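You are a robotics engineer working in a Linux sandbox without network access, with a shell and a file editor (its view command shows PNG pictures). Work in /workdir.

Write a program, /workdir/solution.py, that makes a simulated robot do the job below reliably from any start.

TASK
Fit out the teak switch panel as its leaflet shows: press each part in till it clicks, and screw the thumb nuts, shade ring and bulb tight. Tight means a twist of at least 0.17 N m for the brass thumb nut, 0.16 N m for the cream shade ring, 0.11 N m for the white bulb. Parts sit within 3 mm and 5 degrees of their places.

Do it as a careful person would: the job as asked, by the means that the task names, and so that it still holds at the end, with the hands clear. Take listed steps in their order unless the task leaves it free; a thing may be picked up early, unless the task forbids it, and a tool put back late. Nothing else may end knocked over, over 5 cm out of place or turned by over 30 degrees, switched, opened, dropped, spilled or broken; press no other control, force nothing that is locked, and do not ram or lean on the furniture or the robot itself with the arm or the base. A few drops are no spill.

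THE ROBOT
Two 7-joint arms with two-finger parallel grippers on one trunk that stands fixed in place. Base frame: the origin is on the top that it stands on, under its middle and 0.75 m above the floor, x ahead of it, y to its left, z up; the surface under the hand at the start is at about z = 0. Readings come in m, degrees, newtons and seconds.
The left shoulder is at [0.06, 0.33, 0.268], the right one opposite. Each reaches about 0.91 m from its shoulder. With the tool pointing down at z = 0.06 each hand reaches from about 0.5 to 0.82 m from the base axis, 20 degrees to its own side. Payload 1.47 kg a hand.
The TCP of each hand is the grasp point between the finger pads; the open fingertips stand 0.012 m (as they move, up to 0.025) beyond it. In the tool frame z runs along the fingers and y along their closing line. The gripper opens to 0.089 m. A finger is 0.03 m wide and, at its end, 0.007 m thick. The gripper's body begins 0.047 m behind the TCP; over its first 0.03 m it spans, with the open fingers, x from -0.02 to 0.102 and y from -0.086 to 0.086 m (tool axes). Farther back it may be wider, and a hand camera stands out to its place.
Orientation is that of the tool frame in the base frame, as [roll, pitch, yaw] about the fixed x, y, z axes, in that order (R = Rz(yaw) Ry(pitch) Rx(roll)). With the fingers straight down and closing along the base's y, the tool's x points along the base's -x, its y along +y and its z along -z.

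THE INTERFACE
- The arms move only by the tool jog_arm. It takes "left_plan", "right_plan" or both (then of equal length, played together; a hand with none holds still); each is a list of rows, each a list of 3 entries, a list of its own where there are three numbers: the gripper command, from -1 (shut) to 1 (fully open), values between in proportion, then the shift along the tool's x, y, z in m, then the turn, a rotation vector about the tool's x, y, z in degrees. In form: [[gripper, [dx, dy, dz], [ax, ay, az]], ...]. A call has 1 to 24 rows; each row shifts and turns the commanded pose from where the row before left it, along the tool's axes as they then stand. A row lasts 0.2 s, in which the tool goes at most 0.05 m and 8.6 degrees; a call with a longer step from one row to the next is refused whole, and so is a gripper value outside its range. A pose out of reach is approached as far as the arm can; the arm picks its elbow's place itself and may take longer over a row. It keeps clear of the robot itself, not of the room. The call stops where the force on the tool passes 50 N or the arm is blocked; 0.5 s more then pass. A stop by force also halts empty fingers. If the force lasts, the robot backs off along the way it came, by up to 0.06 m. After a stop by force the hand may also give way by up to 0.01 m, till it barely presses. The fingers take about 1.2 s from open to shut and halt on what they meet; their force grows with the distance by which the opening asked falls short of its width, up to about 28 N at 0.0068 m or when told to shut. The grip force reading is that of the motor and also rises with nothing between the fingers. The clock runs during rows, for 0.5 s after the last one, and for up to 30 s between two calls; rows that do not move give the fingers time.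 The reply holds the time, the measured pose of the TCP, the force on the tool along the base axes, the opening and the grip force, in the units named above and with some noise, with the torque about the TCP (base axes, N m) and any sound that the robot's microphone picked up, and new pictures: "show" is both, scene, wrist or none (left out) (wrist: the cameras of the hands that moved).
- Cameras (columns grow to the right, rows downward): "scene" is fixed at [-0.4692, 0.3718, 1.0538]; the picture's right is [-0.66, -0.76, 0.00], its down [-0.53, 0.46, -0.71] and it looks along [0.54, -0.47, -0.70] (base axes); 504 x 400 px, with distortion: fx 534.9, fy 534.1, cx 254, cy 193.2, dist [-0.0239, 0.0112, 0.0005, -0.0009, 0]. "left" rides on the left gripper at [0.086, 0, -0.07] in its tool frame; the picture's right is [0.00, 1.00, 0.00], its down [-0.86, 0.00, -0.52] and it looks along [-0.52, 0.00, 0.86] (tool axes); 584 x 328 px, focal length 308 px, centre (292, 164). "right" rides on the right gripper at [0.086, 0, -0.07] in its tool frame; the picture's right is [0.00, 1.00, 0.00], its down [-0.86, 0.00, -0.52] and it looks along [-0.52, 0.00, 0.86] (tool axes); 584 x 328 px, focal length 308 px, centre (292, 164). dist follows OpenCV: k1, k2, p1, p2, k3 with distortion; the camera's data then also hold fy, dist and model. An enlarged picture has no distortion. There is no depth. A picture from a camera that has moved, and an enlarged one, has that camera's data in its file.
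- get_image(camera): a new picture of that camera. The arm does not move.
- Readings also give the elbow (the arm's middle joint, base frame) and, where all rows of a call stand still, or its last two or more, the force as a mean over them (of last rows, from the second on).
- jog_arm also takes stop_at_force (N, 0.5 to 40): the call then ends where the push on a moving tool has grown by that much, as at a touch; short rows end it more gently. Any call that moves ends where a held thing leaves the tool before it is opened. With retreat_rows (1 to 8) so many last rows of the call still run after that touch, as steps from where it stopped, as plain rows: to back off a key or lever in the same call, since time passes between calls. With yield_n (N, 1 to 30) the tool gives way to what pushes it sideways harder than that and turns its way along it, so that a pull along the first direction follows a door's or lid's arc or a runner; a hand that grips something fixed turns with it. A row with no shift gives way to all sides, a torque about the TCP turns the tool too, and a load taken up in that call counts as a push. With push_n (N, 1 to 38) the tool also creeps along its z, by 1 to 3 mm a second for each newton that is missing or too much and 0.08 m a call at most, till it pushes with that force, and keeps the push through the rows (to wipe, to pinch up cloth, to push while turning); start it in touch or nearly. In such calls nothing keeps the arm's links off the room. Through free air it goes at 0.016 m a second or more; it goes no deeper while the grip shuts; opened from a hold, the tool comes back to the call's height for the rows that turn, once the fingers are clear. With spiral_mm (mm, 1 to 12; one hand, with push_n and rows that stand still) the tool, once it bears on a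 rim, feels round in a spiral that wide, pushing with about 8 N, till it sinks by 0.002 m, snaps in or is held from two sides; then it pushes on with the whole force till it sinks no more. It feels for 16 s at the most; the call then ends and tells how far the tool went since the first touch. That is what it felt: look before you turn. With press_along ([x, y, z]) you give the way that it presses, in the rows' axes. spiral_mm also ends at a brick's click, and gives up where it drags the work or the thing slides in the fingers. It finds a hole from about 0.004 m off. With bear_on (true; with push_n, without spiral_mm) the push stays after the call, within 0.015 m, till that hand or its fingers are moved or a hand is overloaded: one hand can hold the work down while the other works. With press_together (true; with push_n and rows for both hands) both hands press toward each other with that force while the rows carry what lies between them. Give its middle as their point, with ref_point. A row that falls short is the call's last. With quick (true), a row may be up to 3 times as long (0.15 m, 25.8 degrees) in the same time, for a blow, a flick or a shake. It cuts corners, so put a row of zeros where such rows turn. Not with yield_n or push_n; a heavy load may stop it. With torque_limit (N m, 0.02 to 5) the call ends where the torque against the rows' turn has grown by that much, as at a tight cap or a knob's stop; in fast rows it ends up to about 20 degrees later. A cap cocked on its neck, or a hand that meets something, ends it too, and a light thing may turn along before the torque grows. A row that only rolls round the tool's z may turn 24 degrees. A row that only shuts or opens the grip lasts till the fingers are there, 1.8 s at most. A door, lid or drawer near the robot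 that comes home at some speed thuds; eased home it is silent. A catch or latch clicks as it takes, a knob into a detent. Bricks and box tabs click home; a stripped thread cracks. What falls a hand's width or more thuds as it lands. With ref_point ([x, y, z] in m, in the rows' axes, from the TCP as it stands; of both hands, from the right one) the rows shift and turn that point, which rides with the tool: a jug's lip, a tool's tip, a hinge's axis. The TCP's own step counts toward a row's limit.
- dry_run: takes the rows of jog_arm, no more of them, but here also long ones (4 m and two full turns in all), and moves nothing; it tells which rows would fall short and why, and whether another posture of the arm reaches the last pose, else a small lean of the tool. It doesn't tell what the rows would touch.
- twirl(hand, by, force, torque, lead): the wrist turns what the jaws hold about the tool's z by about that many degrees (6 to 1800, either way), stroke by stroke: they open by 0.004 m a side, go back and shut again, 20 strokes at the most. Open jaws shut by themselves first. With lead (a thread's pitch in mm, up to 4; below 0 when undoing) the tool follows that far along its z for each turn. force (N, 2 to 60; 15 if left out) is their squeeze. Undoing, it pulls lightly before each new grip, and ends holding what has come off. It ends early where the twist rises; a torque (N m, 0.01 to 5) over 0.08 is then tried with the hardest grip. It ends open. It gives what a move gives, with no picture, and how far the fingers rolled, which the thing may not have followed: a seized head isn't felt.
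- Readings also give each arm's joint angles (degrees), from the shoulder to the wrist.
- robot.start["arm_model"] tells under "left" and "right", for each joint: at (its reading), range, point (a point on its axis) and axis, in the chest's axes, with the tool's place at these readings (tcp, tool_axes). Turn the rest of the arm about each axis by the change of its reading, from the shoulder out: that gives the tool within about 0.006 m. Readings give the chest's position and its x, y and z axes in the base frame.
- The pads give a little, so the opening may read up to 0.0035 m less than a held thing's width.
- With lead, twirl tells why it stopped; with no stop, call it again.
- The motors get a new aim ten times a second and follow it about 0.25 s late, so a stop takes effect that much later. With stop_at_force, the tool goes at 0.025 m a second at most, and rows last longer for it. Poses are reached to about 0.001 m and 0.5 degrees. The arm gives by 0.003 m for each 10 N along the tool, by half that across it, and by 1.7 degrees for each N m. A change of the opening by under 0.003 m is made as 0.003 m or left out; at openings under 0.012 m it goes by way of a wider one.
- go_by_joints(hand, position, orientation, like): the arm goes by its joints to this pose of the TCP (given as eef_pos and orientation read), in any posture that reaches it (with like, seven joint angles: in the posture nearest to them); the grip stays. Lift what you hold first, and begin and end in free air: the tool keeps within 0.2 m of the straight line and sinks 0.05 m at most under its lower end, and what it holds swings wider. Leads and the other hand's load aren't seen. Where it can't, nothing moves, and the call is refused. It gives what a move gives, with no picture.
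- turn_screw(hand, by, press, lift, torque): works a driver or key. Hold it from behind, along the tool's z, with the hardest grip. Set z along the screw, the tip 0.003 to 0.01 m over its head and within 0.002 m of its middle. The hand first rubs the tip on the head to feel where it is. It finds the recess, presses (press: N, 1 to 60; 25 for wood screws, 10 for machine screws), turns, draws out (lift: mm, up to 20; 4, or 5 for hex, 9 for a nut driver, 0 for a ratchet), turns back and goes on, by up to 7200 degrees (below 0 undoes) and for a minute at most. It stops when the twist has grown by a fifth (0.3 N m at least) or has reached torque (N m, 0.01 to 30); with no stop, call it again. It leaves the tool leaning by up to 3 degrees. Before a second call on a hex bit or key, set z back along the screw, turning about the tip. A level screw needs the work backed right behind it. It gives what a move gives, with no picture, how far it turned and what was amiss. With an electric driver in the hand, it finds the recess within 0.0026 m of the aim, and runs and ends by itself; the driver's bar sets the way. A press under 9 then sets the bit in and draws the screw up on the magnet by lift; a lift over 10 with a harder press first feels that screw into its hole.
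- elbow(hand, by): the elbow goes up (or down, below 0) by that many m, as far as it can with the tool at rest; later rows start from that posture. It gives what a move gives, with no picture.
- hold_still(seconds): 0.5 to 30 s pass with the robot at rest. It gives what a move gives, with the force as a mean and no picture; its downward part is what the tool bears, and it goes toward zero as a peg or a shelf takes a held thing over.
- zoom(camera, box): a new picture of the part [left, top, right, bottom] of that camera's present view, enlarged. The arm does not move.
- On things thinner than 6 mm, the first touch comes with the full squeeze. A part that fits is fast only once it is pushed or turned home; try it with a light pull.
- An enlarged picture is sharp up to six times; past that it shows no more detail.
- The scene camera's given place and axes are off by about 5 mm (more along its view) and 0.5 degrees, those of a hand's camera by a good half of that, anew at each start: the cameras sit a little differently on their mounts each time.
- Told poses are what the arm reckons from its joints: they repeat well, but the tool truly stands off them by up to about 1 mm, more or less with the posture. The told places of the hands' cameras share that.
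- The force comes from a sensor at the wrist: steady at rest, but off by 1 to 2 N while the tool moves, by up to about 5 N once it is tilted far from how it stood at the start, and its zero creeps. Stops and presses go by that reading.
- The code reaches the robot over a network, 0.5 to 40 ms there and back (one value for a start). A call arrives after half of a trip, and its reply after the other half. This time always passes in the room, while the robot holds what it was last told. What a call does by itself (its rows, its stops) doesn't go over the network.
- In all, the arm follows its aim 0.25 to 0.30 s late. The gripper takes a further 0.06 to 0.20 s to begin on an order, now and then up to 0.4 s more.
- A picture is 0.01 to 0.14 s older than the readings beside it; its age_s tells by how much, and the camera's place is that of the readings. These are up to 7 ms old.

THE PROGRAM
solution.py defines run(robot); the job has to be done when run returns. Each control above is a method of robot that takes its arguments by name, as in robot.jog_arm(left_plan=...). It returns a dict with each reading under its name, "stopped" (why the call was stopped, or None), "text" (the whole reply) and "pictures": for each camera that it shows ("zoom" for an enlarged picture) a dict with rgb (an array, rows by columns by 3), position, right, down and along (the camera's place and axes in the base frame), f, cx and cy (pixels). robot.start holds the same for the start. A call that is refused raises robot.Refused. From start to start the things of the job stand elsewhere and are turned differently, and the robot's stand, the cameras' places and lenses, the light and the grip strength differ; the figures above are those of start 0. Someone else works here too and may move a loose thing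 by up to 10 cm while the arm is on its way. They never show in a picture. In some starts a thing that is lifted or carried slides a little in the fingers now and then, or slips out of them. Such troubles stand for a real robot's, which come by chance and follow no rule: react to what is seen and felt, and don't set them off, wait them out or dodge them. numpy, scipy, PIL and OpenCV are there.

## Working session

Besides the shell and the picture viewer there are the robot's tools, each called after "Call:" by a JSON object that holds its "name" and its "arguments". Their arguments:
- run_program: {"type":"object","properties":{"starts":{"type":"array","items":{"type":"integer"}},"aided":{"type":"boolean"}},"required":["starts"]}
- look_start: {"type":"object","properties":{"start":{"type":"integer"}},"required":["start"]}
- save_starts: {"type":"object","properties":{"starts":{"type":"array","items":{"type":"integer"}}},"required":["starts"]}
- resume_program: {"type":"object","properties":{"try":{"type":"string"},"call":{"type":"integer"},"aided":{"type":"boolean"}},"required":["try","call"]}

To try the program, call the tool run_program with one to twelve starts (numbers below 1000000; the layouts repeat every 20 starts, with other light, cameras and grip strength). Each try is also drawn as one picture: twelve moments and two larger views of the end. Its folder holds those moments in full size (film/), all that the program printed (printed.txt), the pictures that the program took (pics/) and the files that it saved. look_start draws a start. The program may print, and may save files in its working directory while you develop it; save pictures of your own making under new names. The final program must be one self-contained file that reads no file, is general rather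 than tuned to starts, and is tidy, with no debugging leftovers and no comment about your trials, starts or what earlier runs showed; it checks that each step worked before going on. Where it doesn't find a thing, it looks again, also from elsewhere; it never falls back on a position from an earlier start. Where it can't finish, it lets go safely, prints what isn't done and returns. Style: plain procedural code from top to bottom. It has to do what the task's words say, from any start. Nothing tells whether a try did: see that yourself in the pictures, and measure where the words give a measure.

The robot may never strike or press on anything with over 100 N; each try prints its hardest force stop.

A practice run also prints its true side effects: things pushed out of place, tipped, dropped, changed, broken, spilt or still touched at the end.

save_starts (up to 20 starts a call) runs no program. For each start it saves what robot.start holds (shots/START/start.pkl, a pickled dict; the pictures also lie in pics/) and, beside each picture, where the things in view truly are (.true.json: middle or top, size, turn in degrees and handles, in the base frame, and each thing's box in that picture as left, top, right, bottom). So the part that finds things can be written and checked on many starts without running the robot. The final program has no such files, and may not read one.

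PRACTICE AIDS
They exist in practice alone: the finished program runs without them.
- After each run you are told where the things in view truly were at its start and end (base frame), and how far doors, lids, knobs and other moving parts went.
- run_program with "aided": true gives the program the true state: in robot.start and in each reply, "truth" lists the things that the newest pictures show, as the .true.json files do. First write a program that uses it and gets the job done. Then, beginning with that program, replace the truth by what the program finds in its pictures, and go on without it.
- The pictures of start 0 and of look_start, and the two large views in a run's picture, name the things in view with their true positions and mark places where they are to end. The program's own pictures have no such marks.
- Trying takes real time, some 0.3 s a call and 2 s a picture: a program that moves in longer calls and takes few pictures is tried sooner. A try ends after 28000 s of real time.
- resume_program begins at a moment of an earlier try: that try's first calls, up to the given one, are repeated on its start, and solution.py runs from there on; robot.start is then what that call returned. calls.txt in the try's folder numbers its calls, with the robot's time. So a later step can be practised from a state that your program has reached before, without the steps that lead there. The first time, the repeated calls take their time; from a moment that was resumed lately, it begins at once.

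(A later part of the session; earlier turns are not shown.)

```bash
cd /workdir/dev; cat g1.py r0.py k1.py
```

```text
import functools
import heapq
import itertools

import cv2
import numpy as np
from scipy.optimize import least_squares
from scipy.spatial import ConvexHull
from scipy.spatial.transform import Rotation

MM = 0.001
UP = np.array([0.0, 0.0, 1.0])

# ---------------------------------------------------------------- poses


def turn(axis, degrees):
    """4x4 turn about the x, y or z axis."""
    pose = np.eye(4)
    i, j = {"x": (1, 2), "y": (2, 0), "z": (0, 1)}[axis]
    c, s = np.cos(np.radians(degrees)), np.sin(np.radians(degrees))
    pose[i, i], pose[i, j], pose[j, i], pose[j, j] = c, -s, s, c
    return pose


def shift(x=0.0, y=0.0, z=0.0):
    pose = np.eye(4)
    pose[:3, 3] = x, y, z
    return pose


def step_pose(step):
    """Pose from three shifts (m) and a rotation vector (rad)."""
    pose = shift(*step[:3])
    pose[:3, :3] = cv2.Rodrigues(np.array(step[3:], float))[0]
    return pose


def pose_step(pose):
    return np.r_[pose[:3, 3], Rotation.from_matrix(pose[:3, :3]).as_rotvec()]


def inverse(pose):
    back = np.eye(4)
    back[:3, :3] = pose[:3, :3].T
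    back[:3, 3] = -pose[:3, :3].T @ pose[:3, 3]
    return back


def carried(pose, points):
    return np.asarray(points) @ pose[:3, :3].T + pose[:3, 3]


def apart(a, b):
    """Distance (m) and angle (degrees) between two poses."""
    cosine = (np.sum(a[:3, :3] * b[:3, :3]) - 1) / 2
    return np.linalg.norm(a[:3, 3] - b[:3, 3]), np.degrees(np.arccos(np.clip(cosine, -1, 1)))


def heading(direction):
    return np.degrees(np.arctan2(direction[1], direction[0]))


# ---------------------------------------------------------------- shapes (given in mm)


def oblong(width, depth, z, radius=0.01, x=0.0, y=0.0):
    angles = np.radians([0, 45, 90] if radius > 0.5 else [45])
    points = []
    for quarter, (sx, sy) in enumerate([(1, 1), (-1, 1), (-1, -1), (1, -1)]):
        for a in angles + quarter * np.pi / 2:
            points.append([x + sx * (width / 2 - radius) + radius * np.cos(a),
                           y + sy * (depth / 2 - radius) + radius * np.sin(a), z])
    return np.array(points) * MM


def circle(radius, z, x=0.0, y=0.0):
    a = np.linspace(0, 2 * np.pi, 24 if radius > 4.5 else 12, endpoint=False)
    return np.stack([x + radius * np.cos(a), y + radius * np.sin(a), z + 0 * a], 1) * MM


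def block(width, depth, low, high, radius=2.0, bevels=(0.0, 0.0), taper=0.0):
    """Corner points of a block with rounded uprights and bevelled lower and upper rims."""
    levels = [(low, bevels[0]), (low + bevels[0], 0), (high - bevels[1], taper), (high, taper + bevels[1])]
    return np.vstack([oblong(width - 2 * less, depth - 2 * less, z, max(radius - less + taper, 0.6))
                      for z, less in levels])


def turned(profile, x=0.0, y=0.0):
    """Corner points of a round body from (radius, height) pairs."""
    return np.vstack([circle(radius, z, x, y) for radius, z in profile])


def convex_body(points):
    """Faces and edges of the hull of some points; each edge knows the normals on its two sides."""
    hull = ConvexHull(points)
    normals = hull.equations[:, :3]
    edges = []
    for face, (corners, neighbours) in enumerate(zip(hull.simplices, hull.neighbors)):
        for k, other in enumerate(neighbours):
            if other > face and normals[face] @ normals[other] < 0.99999:
                edges.append([points[corners[k - 1]], points[corners[k - 2]], normals[face], normals[other]])
    return {"points": points[hull.vertices], "planes": np.unique(hull.equations.round(6), axis=0),
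            "edges": np.array(edges)}


def make_shape(bodies, marks=()):
    """A shape of convex bodies; marks are closed outlines, anticlockwise as seen from outside."""
    bodies = [convex_body(points) for points in bodies]
    edges = [body["edges"] for body in bodies]
    for outline in marks:
        following = np.roll(outline, -1, 0)
        normal = np.cross(outline, following).sum(0)
        normal = np.tile(normal / np.linalg.norm(normal), (len(outline), 1))
        edges.append(np.stack([outline, following, normal, normal], 1))
    edges = np.vstack(edges)
    bend = np.sum(edges[:, 2] * edges[:, 3], 1)
    points = np.vstack([body["points"] for body in bodies])
    middle = (points.min(0) + points.max(0)) / 2
    return {"bodies": bodies, "marks": marks, "edges": edges, "sharp": (bend < 0.4) | (bend > 0.99999),
            "points": points, "low": points.min(0), "high": points.max(0), "middle": middle, "radius": np.linalg.norm(points - middle, axis=1).max()}


def log(*a): pass  # DEVONLY
from g1 import *

# ---------------------------------------------------------------- moving the arms

HANDS = ("left", "right")
WIDEST = 0.0887
SHOULDER = {"left": np.array([0.06, 0.33, 0.268]), "right": np.array([0.06, -0.33, 0.268])}
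state = {"aim": {}, "grip": {}, "told mount": {}, "mount": {}, "table tint": {}, "things": [], "held": None,
         "decks": ["rack", "cover strip"], "busy": "right", "calibrated": [], "clicks": 0}


class Setback(Exception):
    """Something didn't go as meant; the step is tried again from a fresh look."""


def tool_pose(hand):
    reading = state["reading"]
    pose = shift(*reading[hand + "_eef_pos"])
    pose[:3, :3] = Rotation.from_euler("xyz", reading[hand + "_orientation"], degrees=True).as_matrix()
    return pose


def finger_gap(hand):
    return state["reading"][hand + "_finger_gap"]


def tip_reach(gap):
    """How far the fingertips stand beyond the TCP at this opening."""
    return np.sqrt(0.055 ** 2 - (0.0355 - (WIDEST - gap) / 2) ** 2) - 0.030


def raised(pose, height):
    return shift(z=height) @ pose


def call(control, **arguments):
    """Runs a control that gives readings, and keeps them."""
    state["reading"] = getattr(state["robot"], control)(**arguments)
    state["clicks"] += any(line.startswith("heard") and ("snap" in line or "click" in line)
                           for line in state["reading"]["text"].splitlines())
    for hand in HANDS:
        distance, angle = apart(state["aim"][hand], tool_pose(hand))
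        if distance > 0.002 or angle > 1.2:
            state["aim"][hand] = tool_pose(hand)
    trace(control, arguments)  # DEV
    return state["reading"]


def rows_through(start, poses, grip, pace, swing):
    """Rows that take the tool straight from pose to pose, each at most pace (m) and swing (degrees) long."""
    rows = []
    for goal in poses:
        step = pose_step(inverse(start) @ goal)
        count = int(max(1, np.ceil(np.linalg.norm(step[:3]) / pace), np.ceil(np.degrees(np.linalg.norm(step[3:])) / swing)))
        for done in range(count):
            along = Rotation.from_rotvec(-step[3:] * done / count).apply(step[:3]) / count
            rows.append([grip, along.tolist(), (np.degrees(step[3:]) / count).tolist()])
        start = goal
    return rows


def still_rows(hand, count):
    return [[state["grip"][hand], [0.0, 0.0, 0.0], [0.0, 0.0, 0.0]]] * count


def jog(hand, poses, pace=0.045, rest=1, **options):
    """Moves the tool through the poses; tells whether it got to the last one unhindered."""
    rows = rows_through(state["aim"][hand], poses, state["grip"][hand], pace, 8.4) + still_rows(hand, rest)
    state["aim"][hand] = poses[-1]
    for first in range(0, len(rows), 24):
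        reply = call("jog_arm", **{hand + "_plan": rows[first:first + 24]}, **options)
        if reply["stopped"]:
            state["aim"][hand] = tool_pose(hand)
            return False
        state["aim"][hand] = poses[-1]
    distance, angle = apart(poses[-1], tool_pose(hand))
    if (distance > 0.002 or angle > 1.2) and not options:
        hold(hand)
        distance, angle = apart(poses[-1], tool_pose(hand))
        log("SETTLE", distance, angle)  # DEV
    if distance > 0.003 or angle > 2:
        state["aim"][hand] = tool_pose(hand)
        return False
    return True


def hold(hand, count=2, **options):
    reply = call("jog_arm", **{hand + "_plan": still_rows(hand, count)}, **options)
    if options:
        state["aim"][hand] = tool_pose(hand)
    return reply


def grip_command(opening):
    return float(np.clip(2 * opening / WIDEST - 1, -1, 1))


def set_fingers(hand, opening):
    state["grip"][hand] = grip_command(opening)
    return hold(hand, 1)


def in_reach(hand, poses):
    """Asks the robot whether the tool can go straight through these poses."""
    rows = rows_through(state["aim"][hand], poses, state["grip"][hand], 1.0, 170)
    try:
        answer = state["robot"].dry_run(**{hand + "_plan": rows})["text"]
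    except state["robot"].Refused:
        return False
    if "fall short" in answer: log("   dry", answer[:200])  # DEV
    return "fall short" not in answer


def polar(hand, pose):
    """A tool pose as bearing, radius and height from the shoulder's column, roll, and lean."""
    out = pose[:2, 3] - SHOULDER[hand][:2]
    bearing = heading(out)
    axes = (turn("z", -bearing) @ pose @ turn("x", 180))[:3, :3]
    lean = np.cross(UP, axes[:, 2])
    lean *= np.arccos(np.clip(axes[2, 2], -1, 1)) / (np.linalg.norm(lean) + 1e-12)
    roll = heading(Rotation.from_rotvec(-lean).apply(axes[:, 0]))
    return np.array([bearing, np.linalg.norm(out), pose[2, 3], roll, lean[0], lean[1]])


def from_polar(hand, values):
    bearing, radius, height, roll, lean_x, lean_y = values
    column = shift(*SHOULDER[hand][:2], height) @ turn("z", bearing)
    return column @ step_pose([radius, 0, 0, lean_x, lean_y, 0]) @ turn("z", roll) @ turn("x", 180)


def route(hand, start, goal, height, radii):
    """Poses from start to goal: straight up, round the shoulder's column, and straight down."""
    first, last = polar(hand, start), polar(hand, goal)
    if abs(first[3]) > 150 and start is state["aim"][hand]:
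        wound = state["reading"][hand + "_joint angles"][6] * (1 if hand == "left" else -1)
        first[3] += 360 * np.round((wound - first[3]) / 360)
    first[2], last[2] = max(first[2], height), max(last[2], height)
    stops = [first]
    steps = int(max(abs(last[0] - first[0]) / 30, abs(last[3] - first[3]) / 100))
    for share in np.arange(1, steps + 1) / (steps + 1):
        stops.append(first + share * (last - first))
        stops[-1][1] = np.clip(stops[-1][1], *radii)
    poses = [from_polar(hand, values) for values in stops + [last]]
    return poses[int(start[2, 3] >= height):len(poses) - int(goal[2, 3] >= height)] + [goal]
from r0 import *

# ---------------------------------------------------------------- the arm's postures

JOINT_RANGE = np.array([[-172, 172], [-115, 116], [-172, 172], [5, 180.7], [-172, 172], [-5, 175], [-170, 170]])
UPPER_ARM = np.array([0.0525, 0.0, 0.293])
FOREARM = np.array([-0.0775, 0.0, 0.3425])
WRIST = np.array([-0.076, 0.0, 0.247])
JOINT_SENSE = {"left": np.array([-1, 1, -1, 1, -1, 1, -1]), "right": np.ones(7)}


def turns(axis, degrees):
    return Rotation.from_euler(axis, np.reshape(degrees, (-1, 1)), degrees=True).as_matrix()


def easiest_posture(hand, tool):
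    """The elbow-up joint angles for a tool pose, their strain, and where elbow and wrist lie; None out of reach."""
    shoulder = SHOULDER[hand]
    roll = np.arange(-168.0, 169, 3)
    wrist_axes = tool[:3, :3] @ turns("z", -roll - 180)
    line = tool[:3, 3] - wrist_axes @ WRIST - shoulder
    span = np.linalg.norm(line, axis=1)
    line /= span[:, None]
    upper, fore = np.linalg.norm(UPPER_ARM), np.linalg.norm(FOREARM)
    crook = np.arctan2(UPPER_ARM[0], UPPER_ARM[2]) - np.arctan2(FOREARM[0], FOREARM[2])
    bend = np.arccos(np.clip((span ** 2 - upper ** 2 - fore ** 2) / (2 * upper * fore), -1, 1)) + crook
    inner = UPPER_ARM + turns("y", np.degrees(bend)) @ FOREARM
    lean = np.arctan2(inner[:, 0], inner[:, 2])
    along = np.sum(wrist_axes[:, :, 1] * line, 1)
    side = wrist_axes[:, :, 1] - along[:, None] * line
    size = np.linalg.norm(side, axis=1) + 1e-9
    side /= size[:, None]
    cosine = -along / size / np.tan(bend - lean)
    best = None
    for way in (1, -1):
        sine = way * np.sqrt(np.clip(1 - cosine ** 2, 0, 1))
        normal = side * np.clip(cosine, -1, 1)[:, None] + np.cross(line, side) * sine[:, None]
        arm = np.stack([normal, np.cross(line, normal), line], 2) @ turns("y", -np.degrees(lean))
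        rest = (arm @ turns("y", np.degrees(bend))).transpose(0, 2, 1) @ wrist_axes
        flip = np.where(arm[:, 2, 0] < 0, 1, -1)
        joints = np.degrees([np.arctan2(flip * arm[:, 1, 2], flip * arm[:, 0, 2]),
                             flip * np.arccos(np.clip(arm[:, 2, 2], -1, 1)),
                             np.arctan2(flip * arm[:, 2, 1], -flip * arm[:, 2, 0]), bend,
                             np.arctan2(-rest[:, 0, 1], rest[:, 1, 1]), np.arctan2(-rest[:, 2, 0], rest[:, 2, 2]),
                             np.radians(roll)]).T
        room = np.minimum(joints - JOINT_RANGE[:, 0], JOINT_RANGE[:, 1] - joints)
        strain = (joints[:, 2] / 50) ** 2 + (joints[:, 4] / 100) ** 2 + np.sum(np.exp(-room / [9, 9, 9, 4, 9, 9, 20]), 1)
        strain += np.exp((span - upper - fore) / 0.015) * 2
        strain[(room.min(1) < 0) | (np.abs(cosine) > 1) | (span > upper + fore - 0.002)] = np.inf
        k = strain.argmin()
        if np.isfinite(strain[k]) and (best is None or strain[k] < best["strain"]):
            best = {"joints": joints[k] * JOINT_SENSE[hand], "strain": strain[k],
                    "elbow": shoulder + arm[k] @ UPPER_ARM, "wrist": shoulder + line[k] * span[k]}
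    return best
```

```bash
cd /workdir/dev; cat p0.py c0.py
```

```text
from k1 import *

# ---------------------------------------------------------------- the parts (mm, z up from the foot)


def side_marks(width, places, breadth, low, high):
    """Outlines of the brass contacts on both long sides of a leg."""
    outlines = []
    for y in places:
        outline = np.array([[width / 2, y + dy * breadth / 2, z]
                            for dy, z in ((-1, low), (1, low), (1, high), (-1, high))]) * MM
        outlines += [outline, outline * [-1, -1, 1]]
    return outlines


def dome(radius, middle, height, angles):
    return [(radius * np.cos(a), middle + height * np.sin(a)) for a in np.radians(angles)]


def pins(radius, length):
    return [turned([(radius - 0.6, 0), (radius, 1), (radius, length)], x) for x in (-9.5, 9.5)]


def module_shape(top):
    return make_shape([block(20.2, 38.2, 0, 18, 1.5, (2, 0)), block(24, 46, 18, 30.2, 1.7, (1, 1)), top],
                      side_marks(20.2, (-10.1, 10.1), 5.4, 7.5, 12.3))


BOARD_TOP = 33
SLOTS = [-117 + 29 * number for number in range(7)]
STUDS = (-143, 83)
NEAR_ROW, FAR_ROW = -45, 38
BOARD = make_shape(
    [block(330, 160, 0, BOARD_TOP, 4), turned([(27, BOARD_TOP), (27, 40.7), (23.5, 44.2)], 112, FAR_ROW),
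     turned([(18, 44.2), (18, 66.5), (17, 67.5)], 112, FAR_ROW)]
    + [turned([(radius, low), (radius, high)], x, NEAR_ROW)
       for x in STUDS for radius, low, high in ((8, BOARD_TOP, 45.5), (2.8, 45.5, 68))],
    [oblong(21, 39, BOARD_TOP, x=x, y=NEAR_ROW) for x in SLOTS] + [oblong(39, 39, BOARD_TOP, x=134, y=NEAR_ROW)]
    + [oblong(47, 39, BOARD_TOP, x=x, y=FAR_ROW) for x in (-38, 26)]
    + [oblong(23, 45, BOARD_TOP, x=x, y=FAR_ROW) for x in (-135, -95)] + [circle(14.3, 67.5, 112, FAR_ROW)])
RACK = make_shape([block(170, 56, 0, 22, 3)],
                  [circle(13.7, 22, 58)] + [circle(3, 22, x + side) for x in (2, -60) for side in (-9.5, 9.5)])

# The least and the most by which a colour is lighter, warmer and greener than the table.
COLOURS = {"table": ((-0.8, -0.09, -0.03), (0.27, 0.09, 0.03)), "teak": ((-0.9, 0.15, -0.12), (0.2, 0.6, -0.02)),
           "oak": ((-0.6, 0.1, 0.0), (0.4, 0.6, 0.12)), "cream": ((0.12, -0.24, -0.02), (0.8, -0.05, 0.05)),
           "white": ((-0.2, -2, -0.25), (2, -0.2, 0.03)), "grey": ((-0.7, -0.6, -0.09), (0.45, -0.2, 0.02)),
           "black": ((-4, -0.7, -0.11), (0.0, -0.16, 0.02)), "plain": ((-4, -0.7, -0.11), (2, -0.16, 0.02)),
           "brown": ((-2, -0.25, -0.22), (0.1, 0.55, -0.075)), "red": ((-2, 0, -1), (0.5, 2, -0.22)),
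           "brass": ((-1.5, -0.3, 0.075), (1.5, 2, 0.6)), "green": ((-2, -0.9, 0.07), (1, -0.05, 1)),
           "blue": ((-1, -3, -0.5), (1, -0.62, 0.3)), "dark": ((-5, -2, -0.3), (-0.2, 2, 0.07))}


def side_grip(bearing, width, half, low, high, cost=0.0, middle=0):
    """Two opposite faces to hold a part by: how far apart, half their breadth, their lower and upper end, their middle."""
    return {"frame": turn("z", bearing), "width": width, "half": half, "low": low, "high": high, "cost": cost,
            "middle": middle, "deepest": low + 2}


def end_grip(length):
    """A hold on a plug that lies flat, between its pins and its head."""
    return dict(side_grip(0, length, 9, -3, 3, 3), frame=shift(z=length / 2 * MM) @ turn("x", 90), deepest=-99)


# "turns" is how many turns about z look alike (0: round), "entry" how far above its seat a part first touches (mm),
# "solid" how much of its outline its colour fills, "rests" what it can lie on, and "deck" the height of a flat top.
# "thread" holds the pitch (mm), the twist to ask for (N m), the squeeze (N) and the thread's length (mm).
MODULE_GRIPS = [side_grip(0, 46, 11, 18, 30), side_grip(90, 24, 22, 18, 30)]
SWITCH = {"shape": module_shape(block(13, 23.6, 30.2, 44, 2, (0, 1), 1.2)), "turns": 2, "entry": 17.5,
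          "grips": MODULE_GRIPS + [side_grip(90, 12.6, 10, 31, 44, 0.8), side_grip(0, 23, 5, 31, 44, 1.5)]}
SOCKET = {"shape": make_shape([block(45.5, 37.6, 0, 17.7, 1.5, (1.5, 0)), block(52, 46, 17.7, 30, 3)],
                              [circle(2.75, 30, x) for x in (-9.5, 9.5)] + [circle(2.4, 30.2, 0, y) for y in (-17, 17)]),
          "turns": 2, "rests": "foot flank side head", "entry": 17.5,
          "grips": [side_grip(0, 46, 23, 18, 30), side_grip(90, 52, 20, 18, 30)]}
KINDS = {
    "board": {"shape": BOARD, "colour": "teak", "turns": 1, "solid": 0.6, "deck": BOARD_TOP},
    "rack": {"shape": RACK, "colour": "oak", "turns": 1, "solid": 0.5, "deck": 22},
    "cover strip": {"shape": make_shape([block(250, 54, 0, 10, 4.4)],
                                        [oblong(16, 28, 10, x=29 * number) for number in range(-3, 4)]
                                        + [circle(3.1, 10, x) for x in (-113, 113)]),
                    "colour": "cream", "turns": 2, "solid": 0.6, "deck": 10, "entry": 23,
                    "grips": [side_grip(0, 54, 20, 0, 10, abs(x) / 25, x) for x in (0, -25, 25, -50, 50)]},
    "red module": dict(SWITCH, colour="red"),
    "white module": dict(SWITCH, colour="white"),
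    "brown module": dict(SWITCH, colour="brown"),
    "bell module": {"shape": module_shape(turned([(6.3, 30.2), (6, 43), (5.2, 44)])), "colour": "black", "turns": 2,
                    "entry": 17.5, "grips": MODULE_GRIPS + [side_grip(bearing, 12.3, 2, 31, 44, 2) for bearing in (0, 90)]},
    "thumb nut": {"shape": make_shape([turned([(7.9, 0), (7.9, 6.4)]), turned([(11.85, 6.4), (11.85, 18)])],
                                      [circle(3.15, 18), circle(3.15, 0)[::-1]]),
                  "colour": "brass", "turns": 0, "rests": "foot side head", "entry": 12, "thread": (1.0, 0.24, 15, 6),
                  "grips": [side_grip(0, 23.7, 2, 6.5, 18)]},
    "fuse carrier": {"shape": make_shape([block(22.3, 44.3, 0, 18, 1.5, (1.5, 0)), block(28, 52, 18, 29.5, 3.2, (1.2, 1.8)),
                                          block(15.8, 41.2, 29.5, 44.2, 4, (0, 1.5), 1)],
                                         side_marks(22.3, (-14, 14), 7, 4.5, 14)
                                         + [circle(4.6, 44.4, 0, y) for y in (-11, 11)]),
                     "colour": "white", "turns": 2, "entry": 17.5,
                     "grips": [side_grip(0, 52, 11, 18, 29), side_grip(90, 28, 23, 18, 29),
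                               side_grip(90, 15.5, 17, 30, 44, 0.6), side_grip(0, 41, 5, 30, 44, 1)]},
    "white socket": dict(SOCKET, colour="white"),
    "brown socket": dict(SOCKET, colour="brown"),
    "shade ring": {"shape": make_shape([turned([(26.75, 0), (26.75, 16)])], [circle(18.9, 16), circle(18.9, 0)[::-1]]),
                   "colour": "cream", "turns": 0, "rests": "foot side", "solid": 0.3, "entry": 23,
                   "thread": (2.0, 0.23, 15, 3.5), "grips": [side_grip(0, 53.5, 2, 1, 16)]},
    "regulator": {"shape": make_shape([block(37.5, 37.5, 0, 18, 1.5, (1.5, 0)), block(46, 46, 18, 30, 3.4, (1, 1)),
                                       turned([(3, 30), (3, 41), (2, 42)])]),
                  "colour": "grey", "turns": 4, "rests": "foot side", "entry": 17.5,
                  "grips": [side_grip(bearing, 46, 20, 18, 30) for bearing in (0, 90)]},
    "bulb": {"shape": make_shape([turned([(11.1, 0), (12.6, 2), (12.6, 21.5)]),
                                  turned([(13.5, 21.5), (15.8, 32.8), (18.8, 41.8)]),
                                  turned([(18.8, 41.8)] + dome(22.9, 54.8, 23.2, [-18, 0, 20, 40, 60, 80]))]),
             "colour": "white", "turns": 0, "rests": "foot side", "entry": 21, "thread": (3.0, 0.16, 12, 6),
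             "grips": [side_grip(0, 45.8, 3, 46, 62)]},
    "knob": {"shape": make_shape([turned([(13.7, 0), (13.7, 20)])], [circle(9, 20), circle(3.2, 0)[::-1]]),
             "colour": "plain", "turns": 0, "rests": "foot side head", "solid": 0.7, "entry": 11,
             "grips": [side_grip(0, 27.4, 2, 2, 20)]},
    "charger": {"shape": make_shape(pins(1.9, 16.5) + [block(36, 22, 16.5, 60, 4, (1.5, 1.5))]), "colour": "black",
                "turns": 2, "rests": "side flank head", "entry": 16,
                "grips": [side_grip(90, 36, 9, 19, 58), side_grip(0, 22, 15, 19, 58), end_grip(60)]},
    "night light": {"shape": make_shape(pins(2.3, 15.6) + [block(36, 26, 15.6, 35.4, 5.6, (1.5, 2)),
                                                           turned([(12.2, 35.4)] + dome(12.4, 50, 12, [0, 25, 50, 75]))]),
                    "colour": "green", "turns": 2, "rests": "foot side flank", "entry": 16,
                    "grips": [side_grip(90, 36, 9, 17, 34), side_grip(0, 26, 14, 17, 34), end_grip(62)]},
}

# The leaflet's steps: the parts of each, and where their feet sit on the board (x, y, z in mm).
ROW = ["red", "white", "white", "brown", "white", "brown", "bell"]
STEPS = [[(colour + " module", (x, NEAR_ROW, 15)) for colour, x in zip(ROW, SLOTS)],
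         [("cover strip", (-30, NEAR_ROW, 46))],
         [("thumb nut", (x, NEAR_ROW, 56)) for x in STUDS],
         [("fuse carrier", (x, FAR_ROW, 15)) for x in (-135, -95)],
         [("white socket", (-38, FAR_ROW, 15.5)), ("brown socket", (26, FAR_ROW, 15.5))],
         [("shade ring", (112, FAR_ROW, 44.2)), ("regulator", (134, NEAR_ROW, 15))],
         [("bulb", (112, FAR_ROW, 46)), ("knob", (134, NEAR_ROW, 45.5))],
         [("charger", (-38, FAR_ROW, 29.5)), ("night light", (26, FAR_ROW, 29.5))]]


def rest_poses(name):
    """The ways a kind of thing can lie on a level face, the usual one first, each with the headings that tell it apart."""
    kind = KINDS[name]
    shape, turns = kind["shape"], kind["turns"]
    if "deck" in kind:
        return [(np.eye(4), np.arange(0, 360 / turns, 3))]
    planes = ConvexHull(shape["points"]).equations
    ways = {"foot": np.eye(4), "side": turn("x", 90), "head": turn("x", 180), "flank": turn("y", 90)}
    rests = []
    for way in [ways[word] for word in kind.get("rests", "foot flank side").split()]:
        rate = planes[:, :3] @ -way[2, :3]
        face = planes[np.argmax(rate / -(planes[:, :3] @ shape["middle"] + planes[:, 3]))]
        pose = np.eye(4)
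        pose[:3, :3] = Rotation.align_vectors([-UP], [way[:3, :3] @ face[:3]])[0].as_matrix() @ way[:3, :3]
        pose = shift(*-carried(pose, shape["middle"])[:2], -face[3]) @ pose
        level = abs(pose[2, 2]) > 0.99
        rests.append((pose, np.arange(0, (360 / turns if turns else 1) if level else 360, 12)))
    return rests


PARTS = [name for name in KINDS if "deck" not in KINDS[name]]
RESTS = {name: rest_poses(name) for name in KINDS}
from p0 import *

# ---------------------------------------------------------------- keeping clear


def box_points(low, high, spacing):
    """Points (m) over the surface of a box that is given in mm."""
    axes = [np.linspace(a, b, int(np.ceil(abs(b - a) / spacing)) + 1) for a, b in zip(low, high)]
    grid = np.stack(np.meshgrid(*axes), -1).reshape(-1, 3)
    return grid[np.any((grid == low) | (grid == high), 1)] * MM


def gripper_boxes(opening, width):
    """Boxes (mm, tool frame) of one finger and its links, at this opening round a thing of this width."""
    inner, tip = opening / MM / 2, tip_reach(width) / MM
    return [((-16, inner, tip - 10), (16, inner + 7, tip)), ((-16, inner, tip - 43), (16, inner + 13, tip - 10)),
            ((-17, inner, tip - 62), (17, inner + 20, tip - 43)), ((-19, 20, -80), (19, min(inner + 51, 87), tip - 62))]


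GRIPPER_BULK = np.vstack([box_points((-27, -53, -80), (27, 53, -45), 14), box_points((-55, -45, -130), (40, 45, -80), 16),
                          box_points((68, -16, -105), (111, 16, -68), 11), box_points((-40, -40, -250), (40, 40, -130), 20)])
COLUMN = make_shape([turned([(63, 0), (63, 10)]), turned([(50, 10), (50, 150), (70, 200), (70, 330)])])
MAST = make_shape([turned([(48, 0), (48, 70)]), turned([(22, 70), (22, 900)])])


@functools.lru_cache(maxsize=None)
def gripper_points(opening, width):
    """Points over the fingers, and over the rest of the gripper."""
    boxes = gripper_boxes(opening, width)
    fingers = np.vstack([box_points(low, high, 4.5) for low, high in boxes[:2]])
    links = np.vstack([box_points(low, high, 10) for low, high in boxes[2:]])
    return np.vstack([fingers, fingers * [1, -1, 1]]), np.vstack([links, links * [1, -1, 1], GRIPPER_BULK])


def finger_shape(gap):
    """Both fingers as they stand in the hand's own pictures."""
    outline = [(gap / MM / 2 + y, tip_reach(gap) / MM + z) for y, z in ((0, 0), (7, 0), (0, -62), (21, -62))]
    return dict(make_shape([np.array([[x, side * y, z] for x in (-16, 16) for y, z in outline]) * MM
                            for side in (1, -1)]), halo=MM)


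def trunk():
    return [(MAST, np.eye(4))] + [(COLUMN, shift(*SHOULDER[hand][:2])) for hand in HANDS]


def clearance(points, obstacles, enough):
    """The least distance from the points to the obstacles, up to enough; below 0 inside one."""
    least = enough
    for shape, pose in obstacles:
        local = carried(inverse(pose), points)
        local = local[np.all((local > shape["low"] - least) & (local < shape["high"] + least), 1)]
        for body in shape["bodies"] if len(local) else []:
            least = min(least, (local @ body["planes"][:, :3].T + body["planes"][:, 3]).max(1).min())
    return least


def surroundings(*without):
    """Shapes and poses of all that is known to stand on the table."""
    return trunk() + [(thing["shape"], thing["pose"]) for thing in state["things"]
                      if not any(thing is other for other in without)]


def middle_of(thing):
    return carried(thing["pose"], thing["shape"]["middle"])


def the(name):
    return next((thing for thing in state["things"] if thing["kind"] == name), None)


def loose_parts():
    return [thing for thing in state["things"] if thing["kind"] in PARTS and "seat" not in thing]


def forget(things):
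    state["things"] = [thing for thing in state["things"] if not any(thing is other for other in things)]


def skin(shape):
    """Points over a shape, close enough together to tell its distance from other things."""
    if "skin" not in shape:
        runs = [np.linspace(start, end, 2 + int(np.linalg.norm(end - start) / 0.008)) for start, end in shape["edges"][:, :2]]
        shape["skin"] = np.unique(np.vstack(runs).round(3), axis=0)
    return shape["skin"]


def gap_between(one, other):
    return min(clearance(carried(a["pose"], skin(a["shape"])), [(b["shape"], b["pose"])], 0.05)
               for a, b in ((one, other), (other, one)))


def crowding(hand, tool, points, obstacles):
    """The cost of standing at this pose: 0 with room all round, infinite where something would be hit."""
    posture = easiest_posture(hand, tool)
    if posture is None:
        return np.inf
    fingers, bulk = carried(tool, points[0]), carried(tool, points[1])
    arm = posture["wrist"] + np.linspace(0, 1, 5)[:, None] * (posture["elbow"] - posture["wrist"])
    near = clearance(fingers, obstacles, 0.008)
    far = min(clearance(bulk, obstacles, 0.04), bulk[:, 2].min(), arm[:, 2].min() - 0.06,
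              clearance(arm, obstacles[3:], 0.1) - 0.06)
    shaft = carried(tool, [[0, 0, -0.12], [0, 0, -0.18], [0, 0, -0.25]])
    far = min(far, np.linalg.norm((shaft - SHOULDER[other_hand(hand)]) * [1, 1, 0.5], axis=1).min() - 0.178)
    if near < 0.0008 or fingers[:, 2].min() < 0.001 or far < 0.004:
        return np.inf
    return 4 * np.exp(-near / 0.0015) + 3 * np.exp(-far / 0.012)


def other_hand(hand):
    return HANDS[hand == "left"]


def open_route(hand, start, goal, points, obstacles, lowest=0.0):
    """The lowest route on which these points of the gripper and its load keep clear; None if there is none."""
    for height in [height for height in (0.11, 0.14, 0.18, 0.23, 0.28, 0.34) if height >= lowest]:
        for radii in ((0.24, 0.42), (0.2, 0.28), (0.33, 0.4)):
            poses = route(hand, start, goal, height, radii)
            rising = int(start[2, 3] < height)
            pose = ([start] + poses)[rising]
            for _, along, about in rows_through(pose, poses[rising:], 0, 0.02, 8):
                pose = pose @ step_pose(np.r_[along, np.radians(about)])
                wanted = min(0.015, 0.001 + 0.3 * min(np.linalg.norm(pose[:2, 3] - end[:2, 3]) for end in (start, goal)))
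                if clearance(carried(pose, points), obstacles, wanted) < wanted:
                    break
            else:
                yield poses


def travel(hand, goal, lowest=0.0):
    """Takes the tool, and what it holds, over all that stands on the table to a pose in free air."""
    opening = round((state["grip"][hand] + 1) / 2 * WIDEST, 3) if state["grip"][hand] > -1 else round(finger_gap(hand), 3)
    points = np.vstack(gripper_points(opening, opening))
    held = state["held"]
    if held and held["hand"] == hand:
        points = np.vstack([points, carried(inverse(held["hold"]), skin(held["thing"]["shape"]))])
    for last in (False, True):
        for poses in itertools.islice(open_route(hand, state["aim"][hand], goal, points, surroundings(), lowest), 7):
            if in_reach(hand, poses):
                if not jog(hand, poses):
                    raise Setback("the arm was stopped on its way")
                return
        if last or not straighten(hand):
            raise Setback("there is no way for the arm")


def station(hand, bearing, radius, height, roll=0):
    return from_polar(hand, (bearing, radius, height, roll, 0, 0))


def straighten(hand):
    """Brings the arm into its easiest posture, high up where nothing is near. Tells whether it went."""
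    bearing = np.clip(polar(hand, state["aim"][hand])[0], -80, 80)
    rest = station(hand, bearing, 0.27, 0.36)
    poses = route(hand, state["aim"][hand], rest, 0.3, (0.24, 0.42))
    while poses and not in_reach(hand, poses):
        poses.pop()
    if poses:
        jog(hand, poses)
    if tool_pose(hand)[2, 3] < 0.22:
        return False
    try:
        call("go_by_joints", hand=hand, position=rest[:3, 3].tolist(), like=easiest_posture(hand, rest)["joints"].tolist(),
             orientation=Rotation.from_matrix(rest[:3, :3]).as_euler("xyz", degrees=True).tolist())
    except state["robot"].Refused:
        return False
    return True


def park(hand):
    side = 1 if hand == "left" else -1
    goal = station(hand, 74 * side, 0.36, 0.28, 16 * side)
    if apart(goal, tool_pose(hand))[0] > 0.02:
        travel(hand, goal, 0.23)


def use(hand):
    """Gets one hand ready for work, with the other out of its way."""
    park(other_hand(hand))
    state["busy"] = hand
    posture = easiest_posture(hand, tool_pose(hand))
    if posture and abs(posture["joints"][2] - state["reading"][hand + "_joint angles"][2]) > 35:
        straighten(hand)


# ---------------------------------------------------------------- choosing a grasp

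LEANS = (0, -12, 12, -22, 22, -32, 32, -40, 40, -45, 45, -50, 50, -55, 55)
BACK = 0.075


def cheapest_first(entries, *tests):
    """Yields the entries, cheapest first. Each test adds to an entry's cost, and is only made when it matters."""
    queue = [(entry["cost"], number, 0, entry) for number, entry in enumerate(entries)]
    heapq.heapify(queue)
    while queue:
        cost, number, done, entry = heapq.heappop(queue)
        if done == len(tests):
            yield dict(entry, cost=cost)
        else:
            cost += tests[done](entry)
            if np.isfinite(cost):
                heapq.heappush(queue, (cost, number, done + 1, entry))


def remembering(function):
    """A function of a hand, a pose and some sizes that works each answer out only once."""
    answers = {}

    def answer(hand, pose, *sizes):
        key = (hand, (pose.round(4) + 0.0).tobytes(), *sizes)
        if key not in answers:
            answers[key] = function(hand, pose, *sizes)
        return answers[key]
    return answer


@remembering
def strain_at(hand, tool):
    posture = easiest_posture(hand, tool)
    return np.inf if posture is None else posture["strain"]


def finger_place(grip, lean, poses):
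    """The tool's pose in a part's frame that lays the pads best on a grip's faces, clear of the table at all poses."""
    across = np.array([np.cos(np.radians(lean)), -np.sin(np.radians(lean))])
    ahead = np.array([across[1], -across[0]])
    face = np.stack(np.meshgrid(np.linspace(-1, 1, 7) * grip["half"] + grip["middle"],
                                np.linspace(grip["low"], grip["high"], 9)), -1).reshape(-1, 2)
    centre = face.mean(0)
    tips = centre + np.stack(np.meshgrid(np.arange(-20, 20.1, 2), np.arange(-20, 20.1, 1)), -1).reshape(-1, 2)
    for side in (-16, 16):
        if grip["cost"] or across[0] > 0.5:
            tips = tips[(tips + side * across)[:, 1] >= grip["deepest"]]
        for pose in poses:
            up = (pose @ grip["frame"])[2]
            tips = tips[(tips + side * across) @ up[[0, 2]] + up[3] / MM - abs(up[1]) * (grip["width"] / 2 + 12) >= 2.5]
    offsets = face[None] - tips[:, None]
    touched = (np.abs(offsets @ across) < 15) & (offsets @ ahead < -1) & (offsets @ ahead > -34)
    if not touched.any():
        return None, np.inf
    aside = np.abs(touched @ face[:, 0] / np.maximum(touched.sum(1), 1) - grip["middle"])
    cost = 0.12 / (touched.mean(1) + 0.01) + aside / 15 + np.linalg.norm(tips - 13 * ahead - centre, axis=1) / 40
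    along, height = tips[cost.argmin()] * MM
    tool = shift(along, 0, height) @ turn("y", lean) @ turn("x", 180) @ shift(z=-tip_reach(grip["width"] * MM))
    return grip["frame"] @ tool, cost.min() + grip["cost"]


def slant(tool):
    return np.degrees(np.arccos(np.clip(-tool[2, 2], -1, 1)))


def askew_pose(pose, degrees):
    """A pose turned about the upright through its own place."""
    return shift(*pose[:3, 3]) @ turn("z", degrees) @ shift(*-pose[:3, 3]) @ pose


def pick_pose(pose, grasp):
    return askew_pose(pose, grasp["askew"]) @ grasp["hold"]


def grasps(name, pose, landing, hands, steepest=56, askews=(0,)):
    """Ways to hold a part that lies at this pose, so that it can also be set down as landing shows. An askew grasp
    turns the part as the fingers shut."""
    kind = KINDS[name]
    floors = {0.0} | {other["pose"][2, 3] + KINDS[other["kind"]]["deck"] * MM for other in state["things"]
                      if "deck" in KINDS.get(other["kind"], {}) and other["kind"] != name
                      and clearance(carried(pose, kind["shape"]["points"]), [(other["shape"], other["pose"])], 1) < 0.02}
    found = []
    for grip, bearing in itertools.product(kind["grips"], range(0, 1 if kind["turns"] else 180, 30)):
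        grip = dict(grip, frame=turn("z", bearing) @ grip["frame"])
        up, up_later = (pose @ grip["frame"])[2], (landing @ grip["frame"])[2]
        if max(abs(up[1]), abs(up_later[1])) > 0.45:
            continue
        for lean, floor in itertools.product(np.degrees(np.arctan2(up_later[0], up_later[2])) + LEANS, floors):
            axes = grip["frame"] @ turn("y", lean) @ turn("x", 180)
            if slant(pose @ axes) > 56 or slant(landing @ axes) > steepest:
                continue
            held, cost = finger_place(grip, lean, [raised(pose, -floor), landing])
            cost += (slant(landing @ axes) / 30) ** 2 + (slant(pose @ axes) / 60) ** 2
            found += [{"hand": hand, "hold": held @ turn("z", roll), "width": grip["width"] * MM, "askew": askew,
                       "cost": cost + abs(askew) / 8 + 0.8 * (hand != state["busy"])}
                      for hand, roll, askew in itertools.product(hands, (0, 180), askews if kind["turns"] else [0])
                      if np.isfinite(cost)]
    return found


def picking(pose, obstacles):
    """Two tests for grasps of a part at this pose: the arm's strain, and the room for the opened fingers."""
    @remembering
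    def room(hand, tool, width, span):
        if not np.isfinite(strain_at(hand, tool @ shift(z=-BACK))):
            return np.inf, 0
        return min((crowding(hand, tool, gripper_points(span + spare, width), obstacles) + 0.003 / spare, span + spare)
                   for spare in (0.016, 0.011, 0.007))

    def roomy(grasp):
        span = round(grasp["width"] + 0.04 * abs(np.sin(np.radians(grasp["askew"]))), 4)
        cost, grasp["opening"] = room(grasp["hand"], pick_pose(pose, grasp), grasp["width"], span)
        return cost
    return (lambda grasp: 0.6 * strain_at(grasp["hand"], pick_pose(pose, grasp))), roomy


def placing(obstacles):
    """Two tests for grasps with a goal: the arm's strain there, and the room for the fingers to let go."""
    room = remembering(lambda hand, tool, width: crowding(hand, tool, gripper_points(width + 0.008, width), obstacles))
    return (lambda plan: strain_at(plan["hand"], plan["goal"] @ plan["hold"]),
            lambda plan: room(plan["hand"], plan["goal"] @ plan["hold"], plan["width"]))


def alike_turns(name):
    """The turns about its own z after which a part looks the same."""
    return [turn("z", angle) for angle in np.arange(0, 360, 360 / (KINDS[name]["turns"] or 12))]


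def seat_grasps(name, pose, seat):
    """Each grasp of a part at this pose with each way to turn it into its seat."""
    steepest = 1 if "thread" in KINDS[name] else 56
    return [dict(grasp, goal=seat @ alike, seating=True)
            for grasp in grasps(name, pose, seat, state["calibrated"], steepest) for alike in alike_turns(name)]


def direct_plans(thing, seat, unheeded=()):
    """Ways to take a part straight to its seat, best first."""
    reach, room = picking(thing["pose"], surroundings(*unheeded))
    reach_later, room_later = placing(surroundings(thing, *unheeded))
    return cheapest_first(seat_grasps(thing["kind"], thing["pose"], seat), reach, reach_later, room, room_later)


def best_of_each_hand(entries, count, *tests):
    return [entry for hand in HANDS for entry in
            itertools.islice(cheapest_first([entry for entry in entries if entry["hand"] == hand], *tests), count)]


def resting_poses(name):
    """One pose for each side that a part can lie on."""
    poses = [rest @ alike for rest, _ in RESTS[name] for alike in alike_turns(name)]
    return list({(pose[2, :3].round(2) + 0.0).tobytes(): pose for pose in reversed(poses)}.values())


def landings(thing):
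    """The ways to set a part down on the table: as it lies, or nearer to upright."""
    poses = resting_poses(thing["kind"])
    same = max(poses, key=lambda pose: pose[2, :3] @ thing["pose"][2, :3])
    return [same] + [pose for pose in poses if pose[2, 2] > same[2, 2] + 0.4]


def ferry_plans(thing, seat, spots, unheeded=()):
    """Ways to set a part down on a free spot from where it can go to its seat (or anywhere, with no seat), best first."""
    name, others = thing["kind"], surroundings(thing, *unheeded)
    plans = []
    for landing in landings(thing):
        choices = grasps(name, thing["pose"], landing, HANDS, askews=(0, -15, 15, -30, 30))
        picks = best_of_each_hand(choices, 5, *picking(thing["pose"], surroundings(*unheeded)))
        onward = None if seat is None else best_of_each_hand(seat_grasps(name, landing, seat), 6, *placing(others))
        for (spot, cost), angle in itertools.product(spots if onward != [] else [], range(0, 360, 30)):
            goal = shift(*spot) @ turn("z", angle) @ landing
            plans += [dict(pick, goal=goal, onward=onward, seating=False, cost=pick["cost"] + cost - 4 * landing[2, 2]
                           + min((later["cost"] for later in onward or []), default=0)) for pick in picks]
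    ways_on = {}

    def way_on(plan):
        key = plan["goal"].tobytes()
        if plan["onward"] and key not in ways_on:
            best = next(cheapest_first(plan["onward"], *picking(plan["goal"], others)), {"cost": np.inf})
            ways_on[key] = best["cost"] - min(later["cost"] for later in plan["onward"])
        return ways_on.get(key, 0)
    return cheapest_first(plans, *placing(others), way_on)
```

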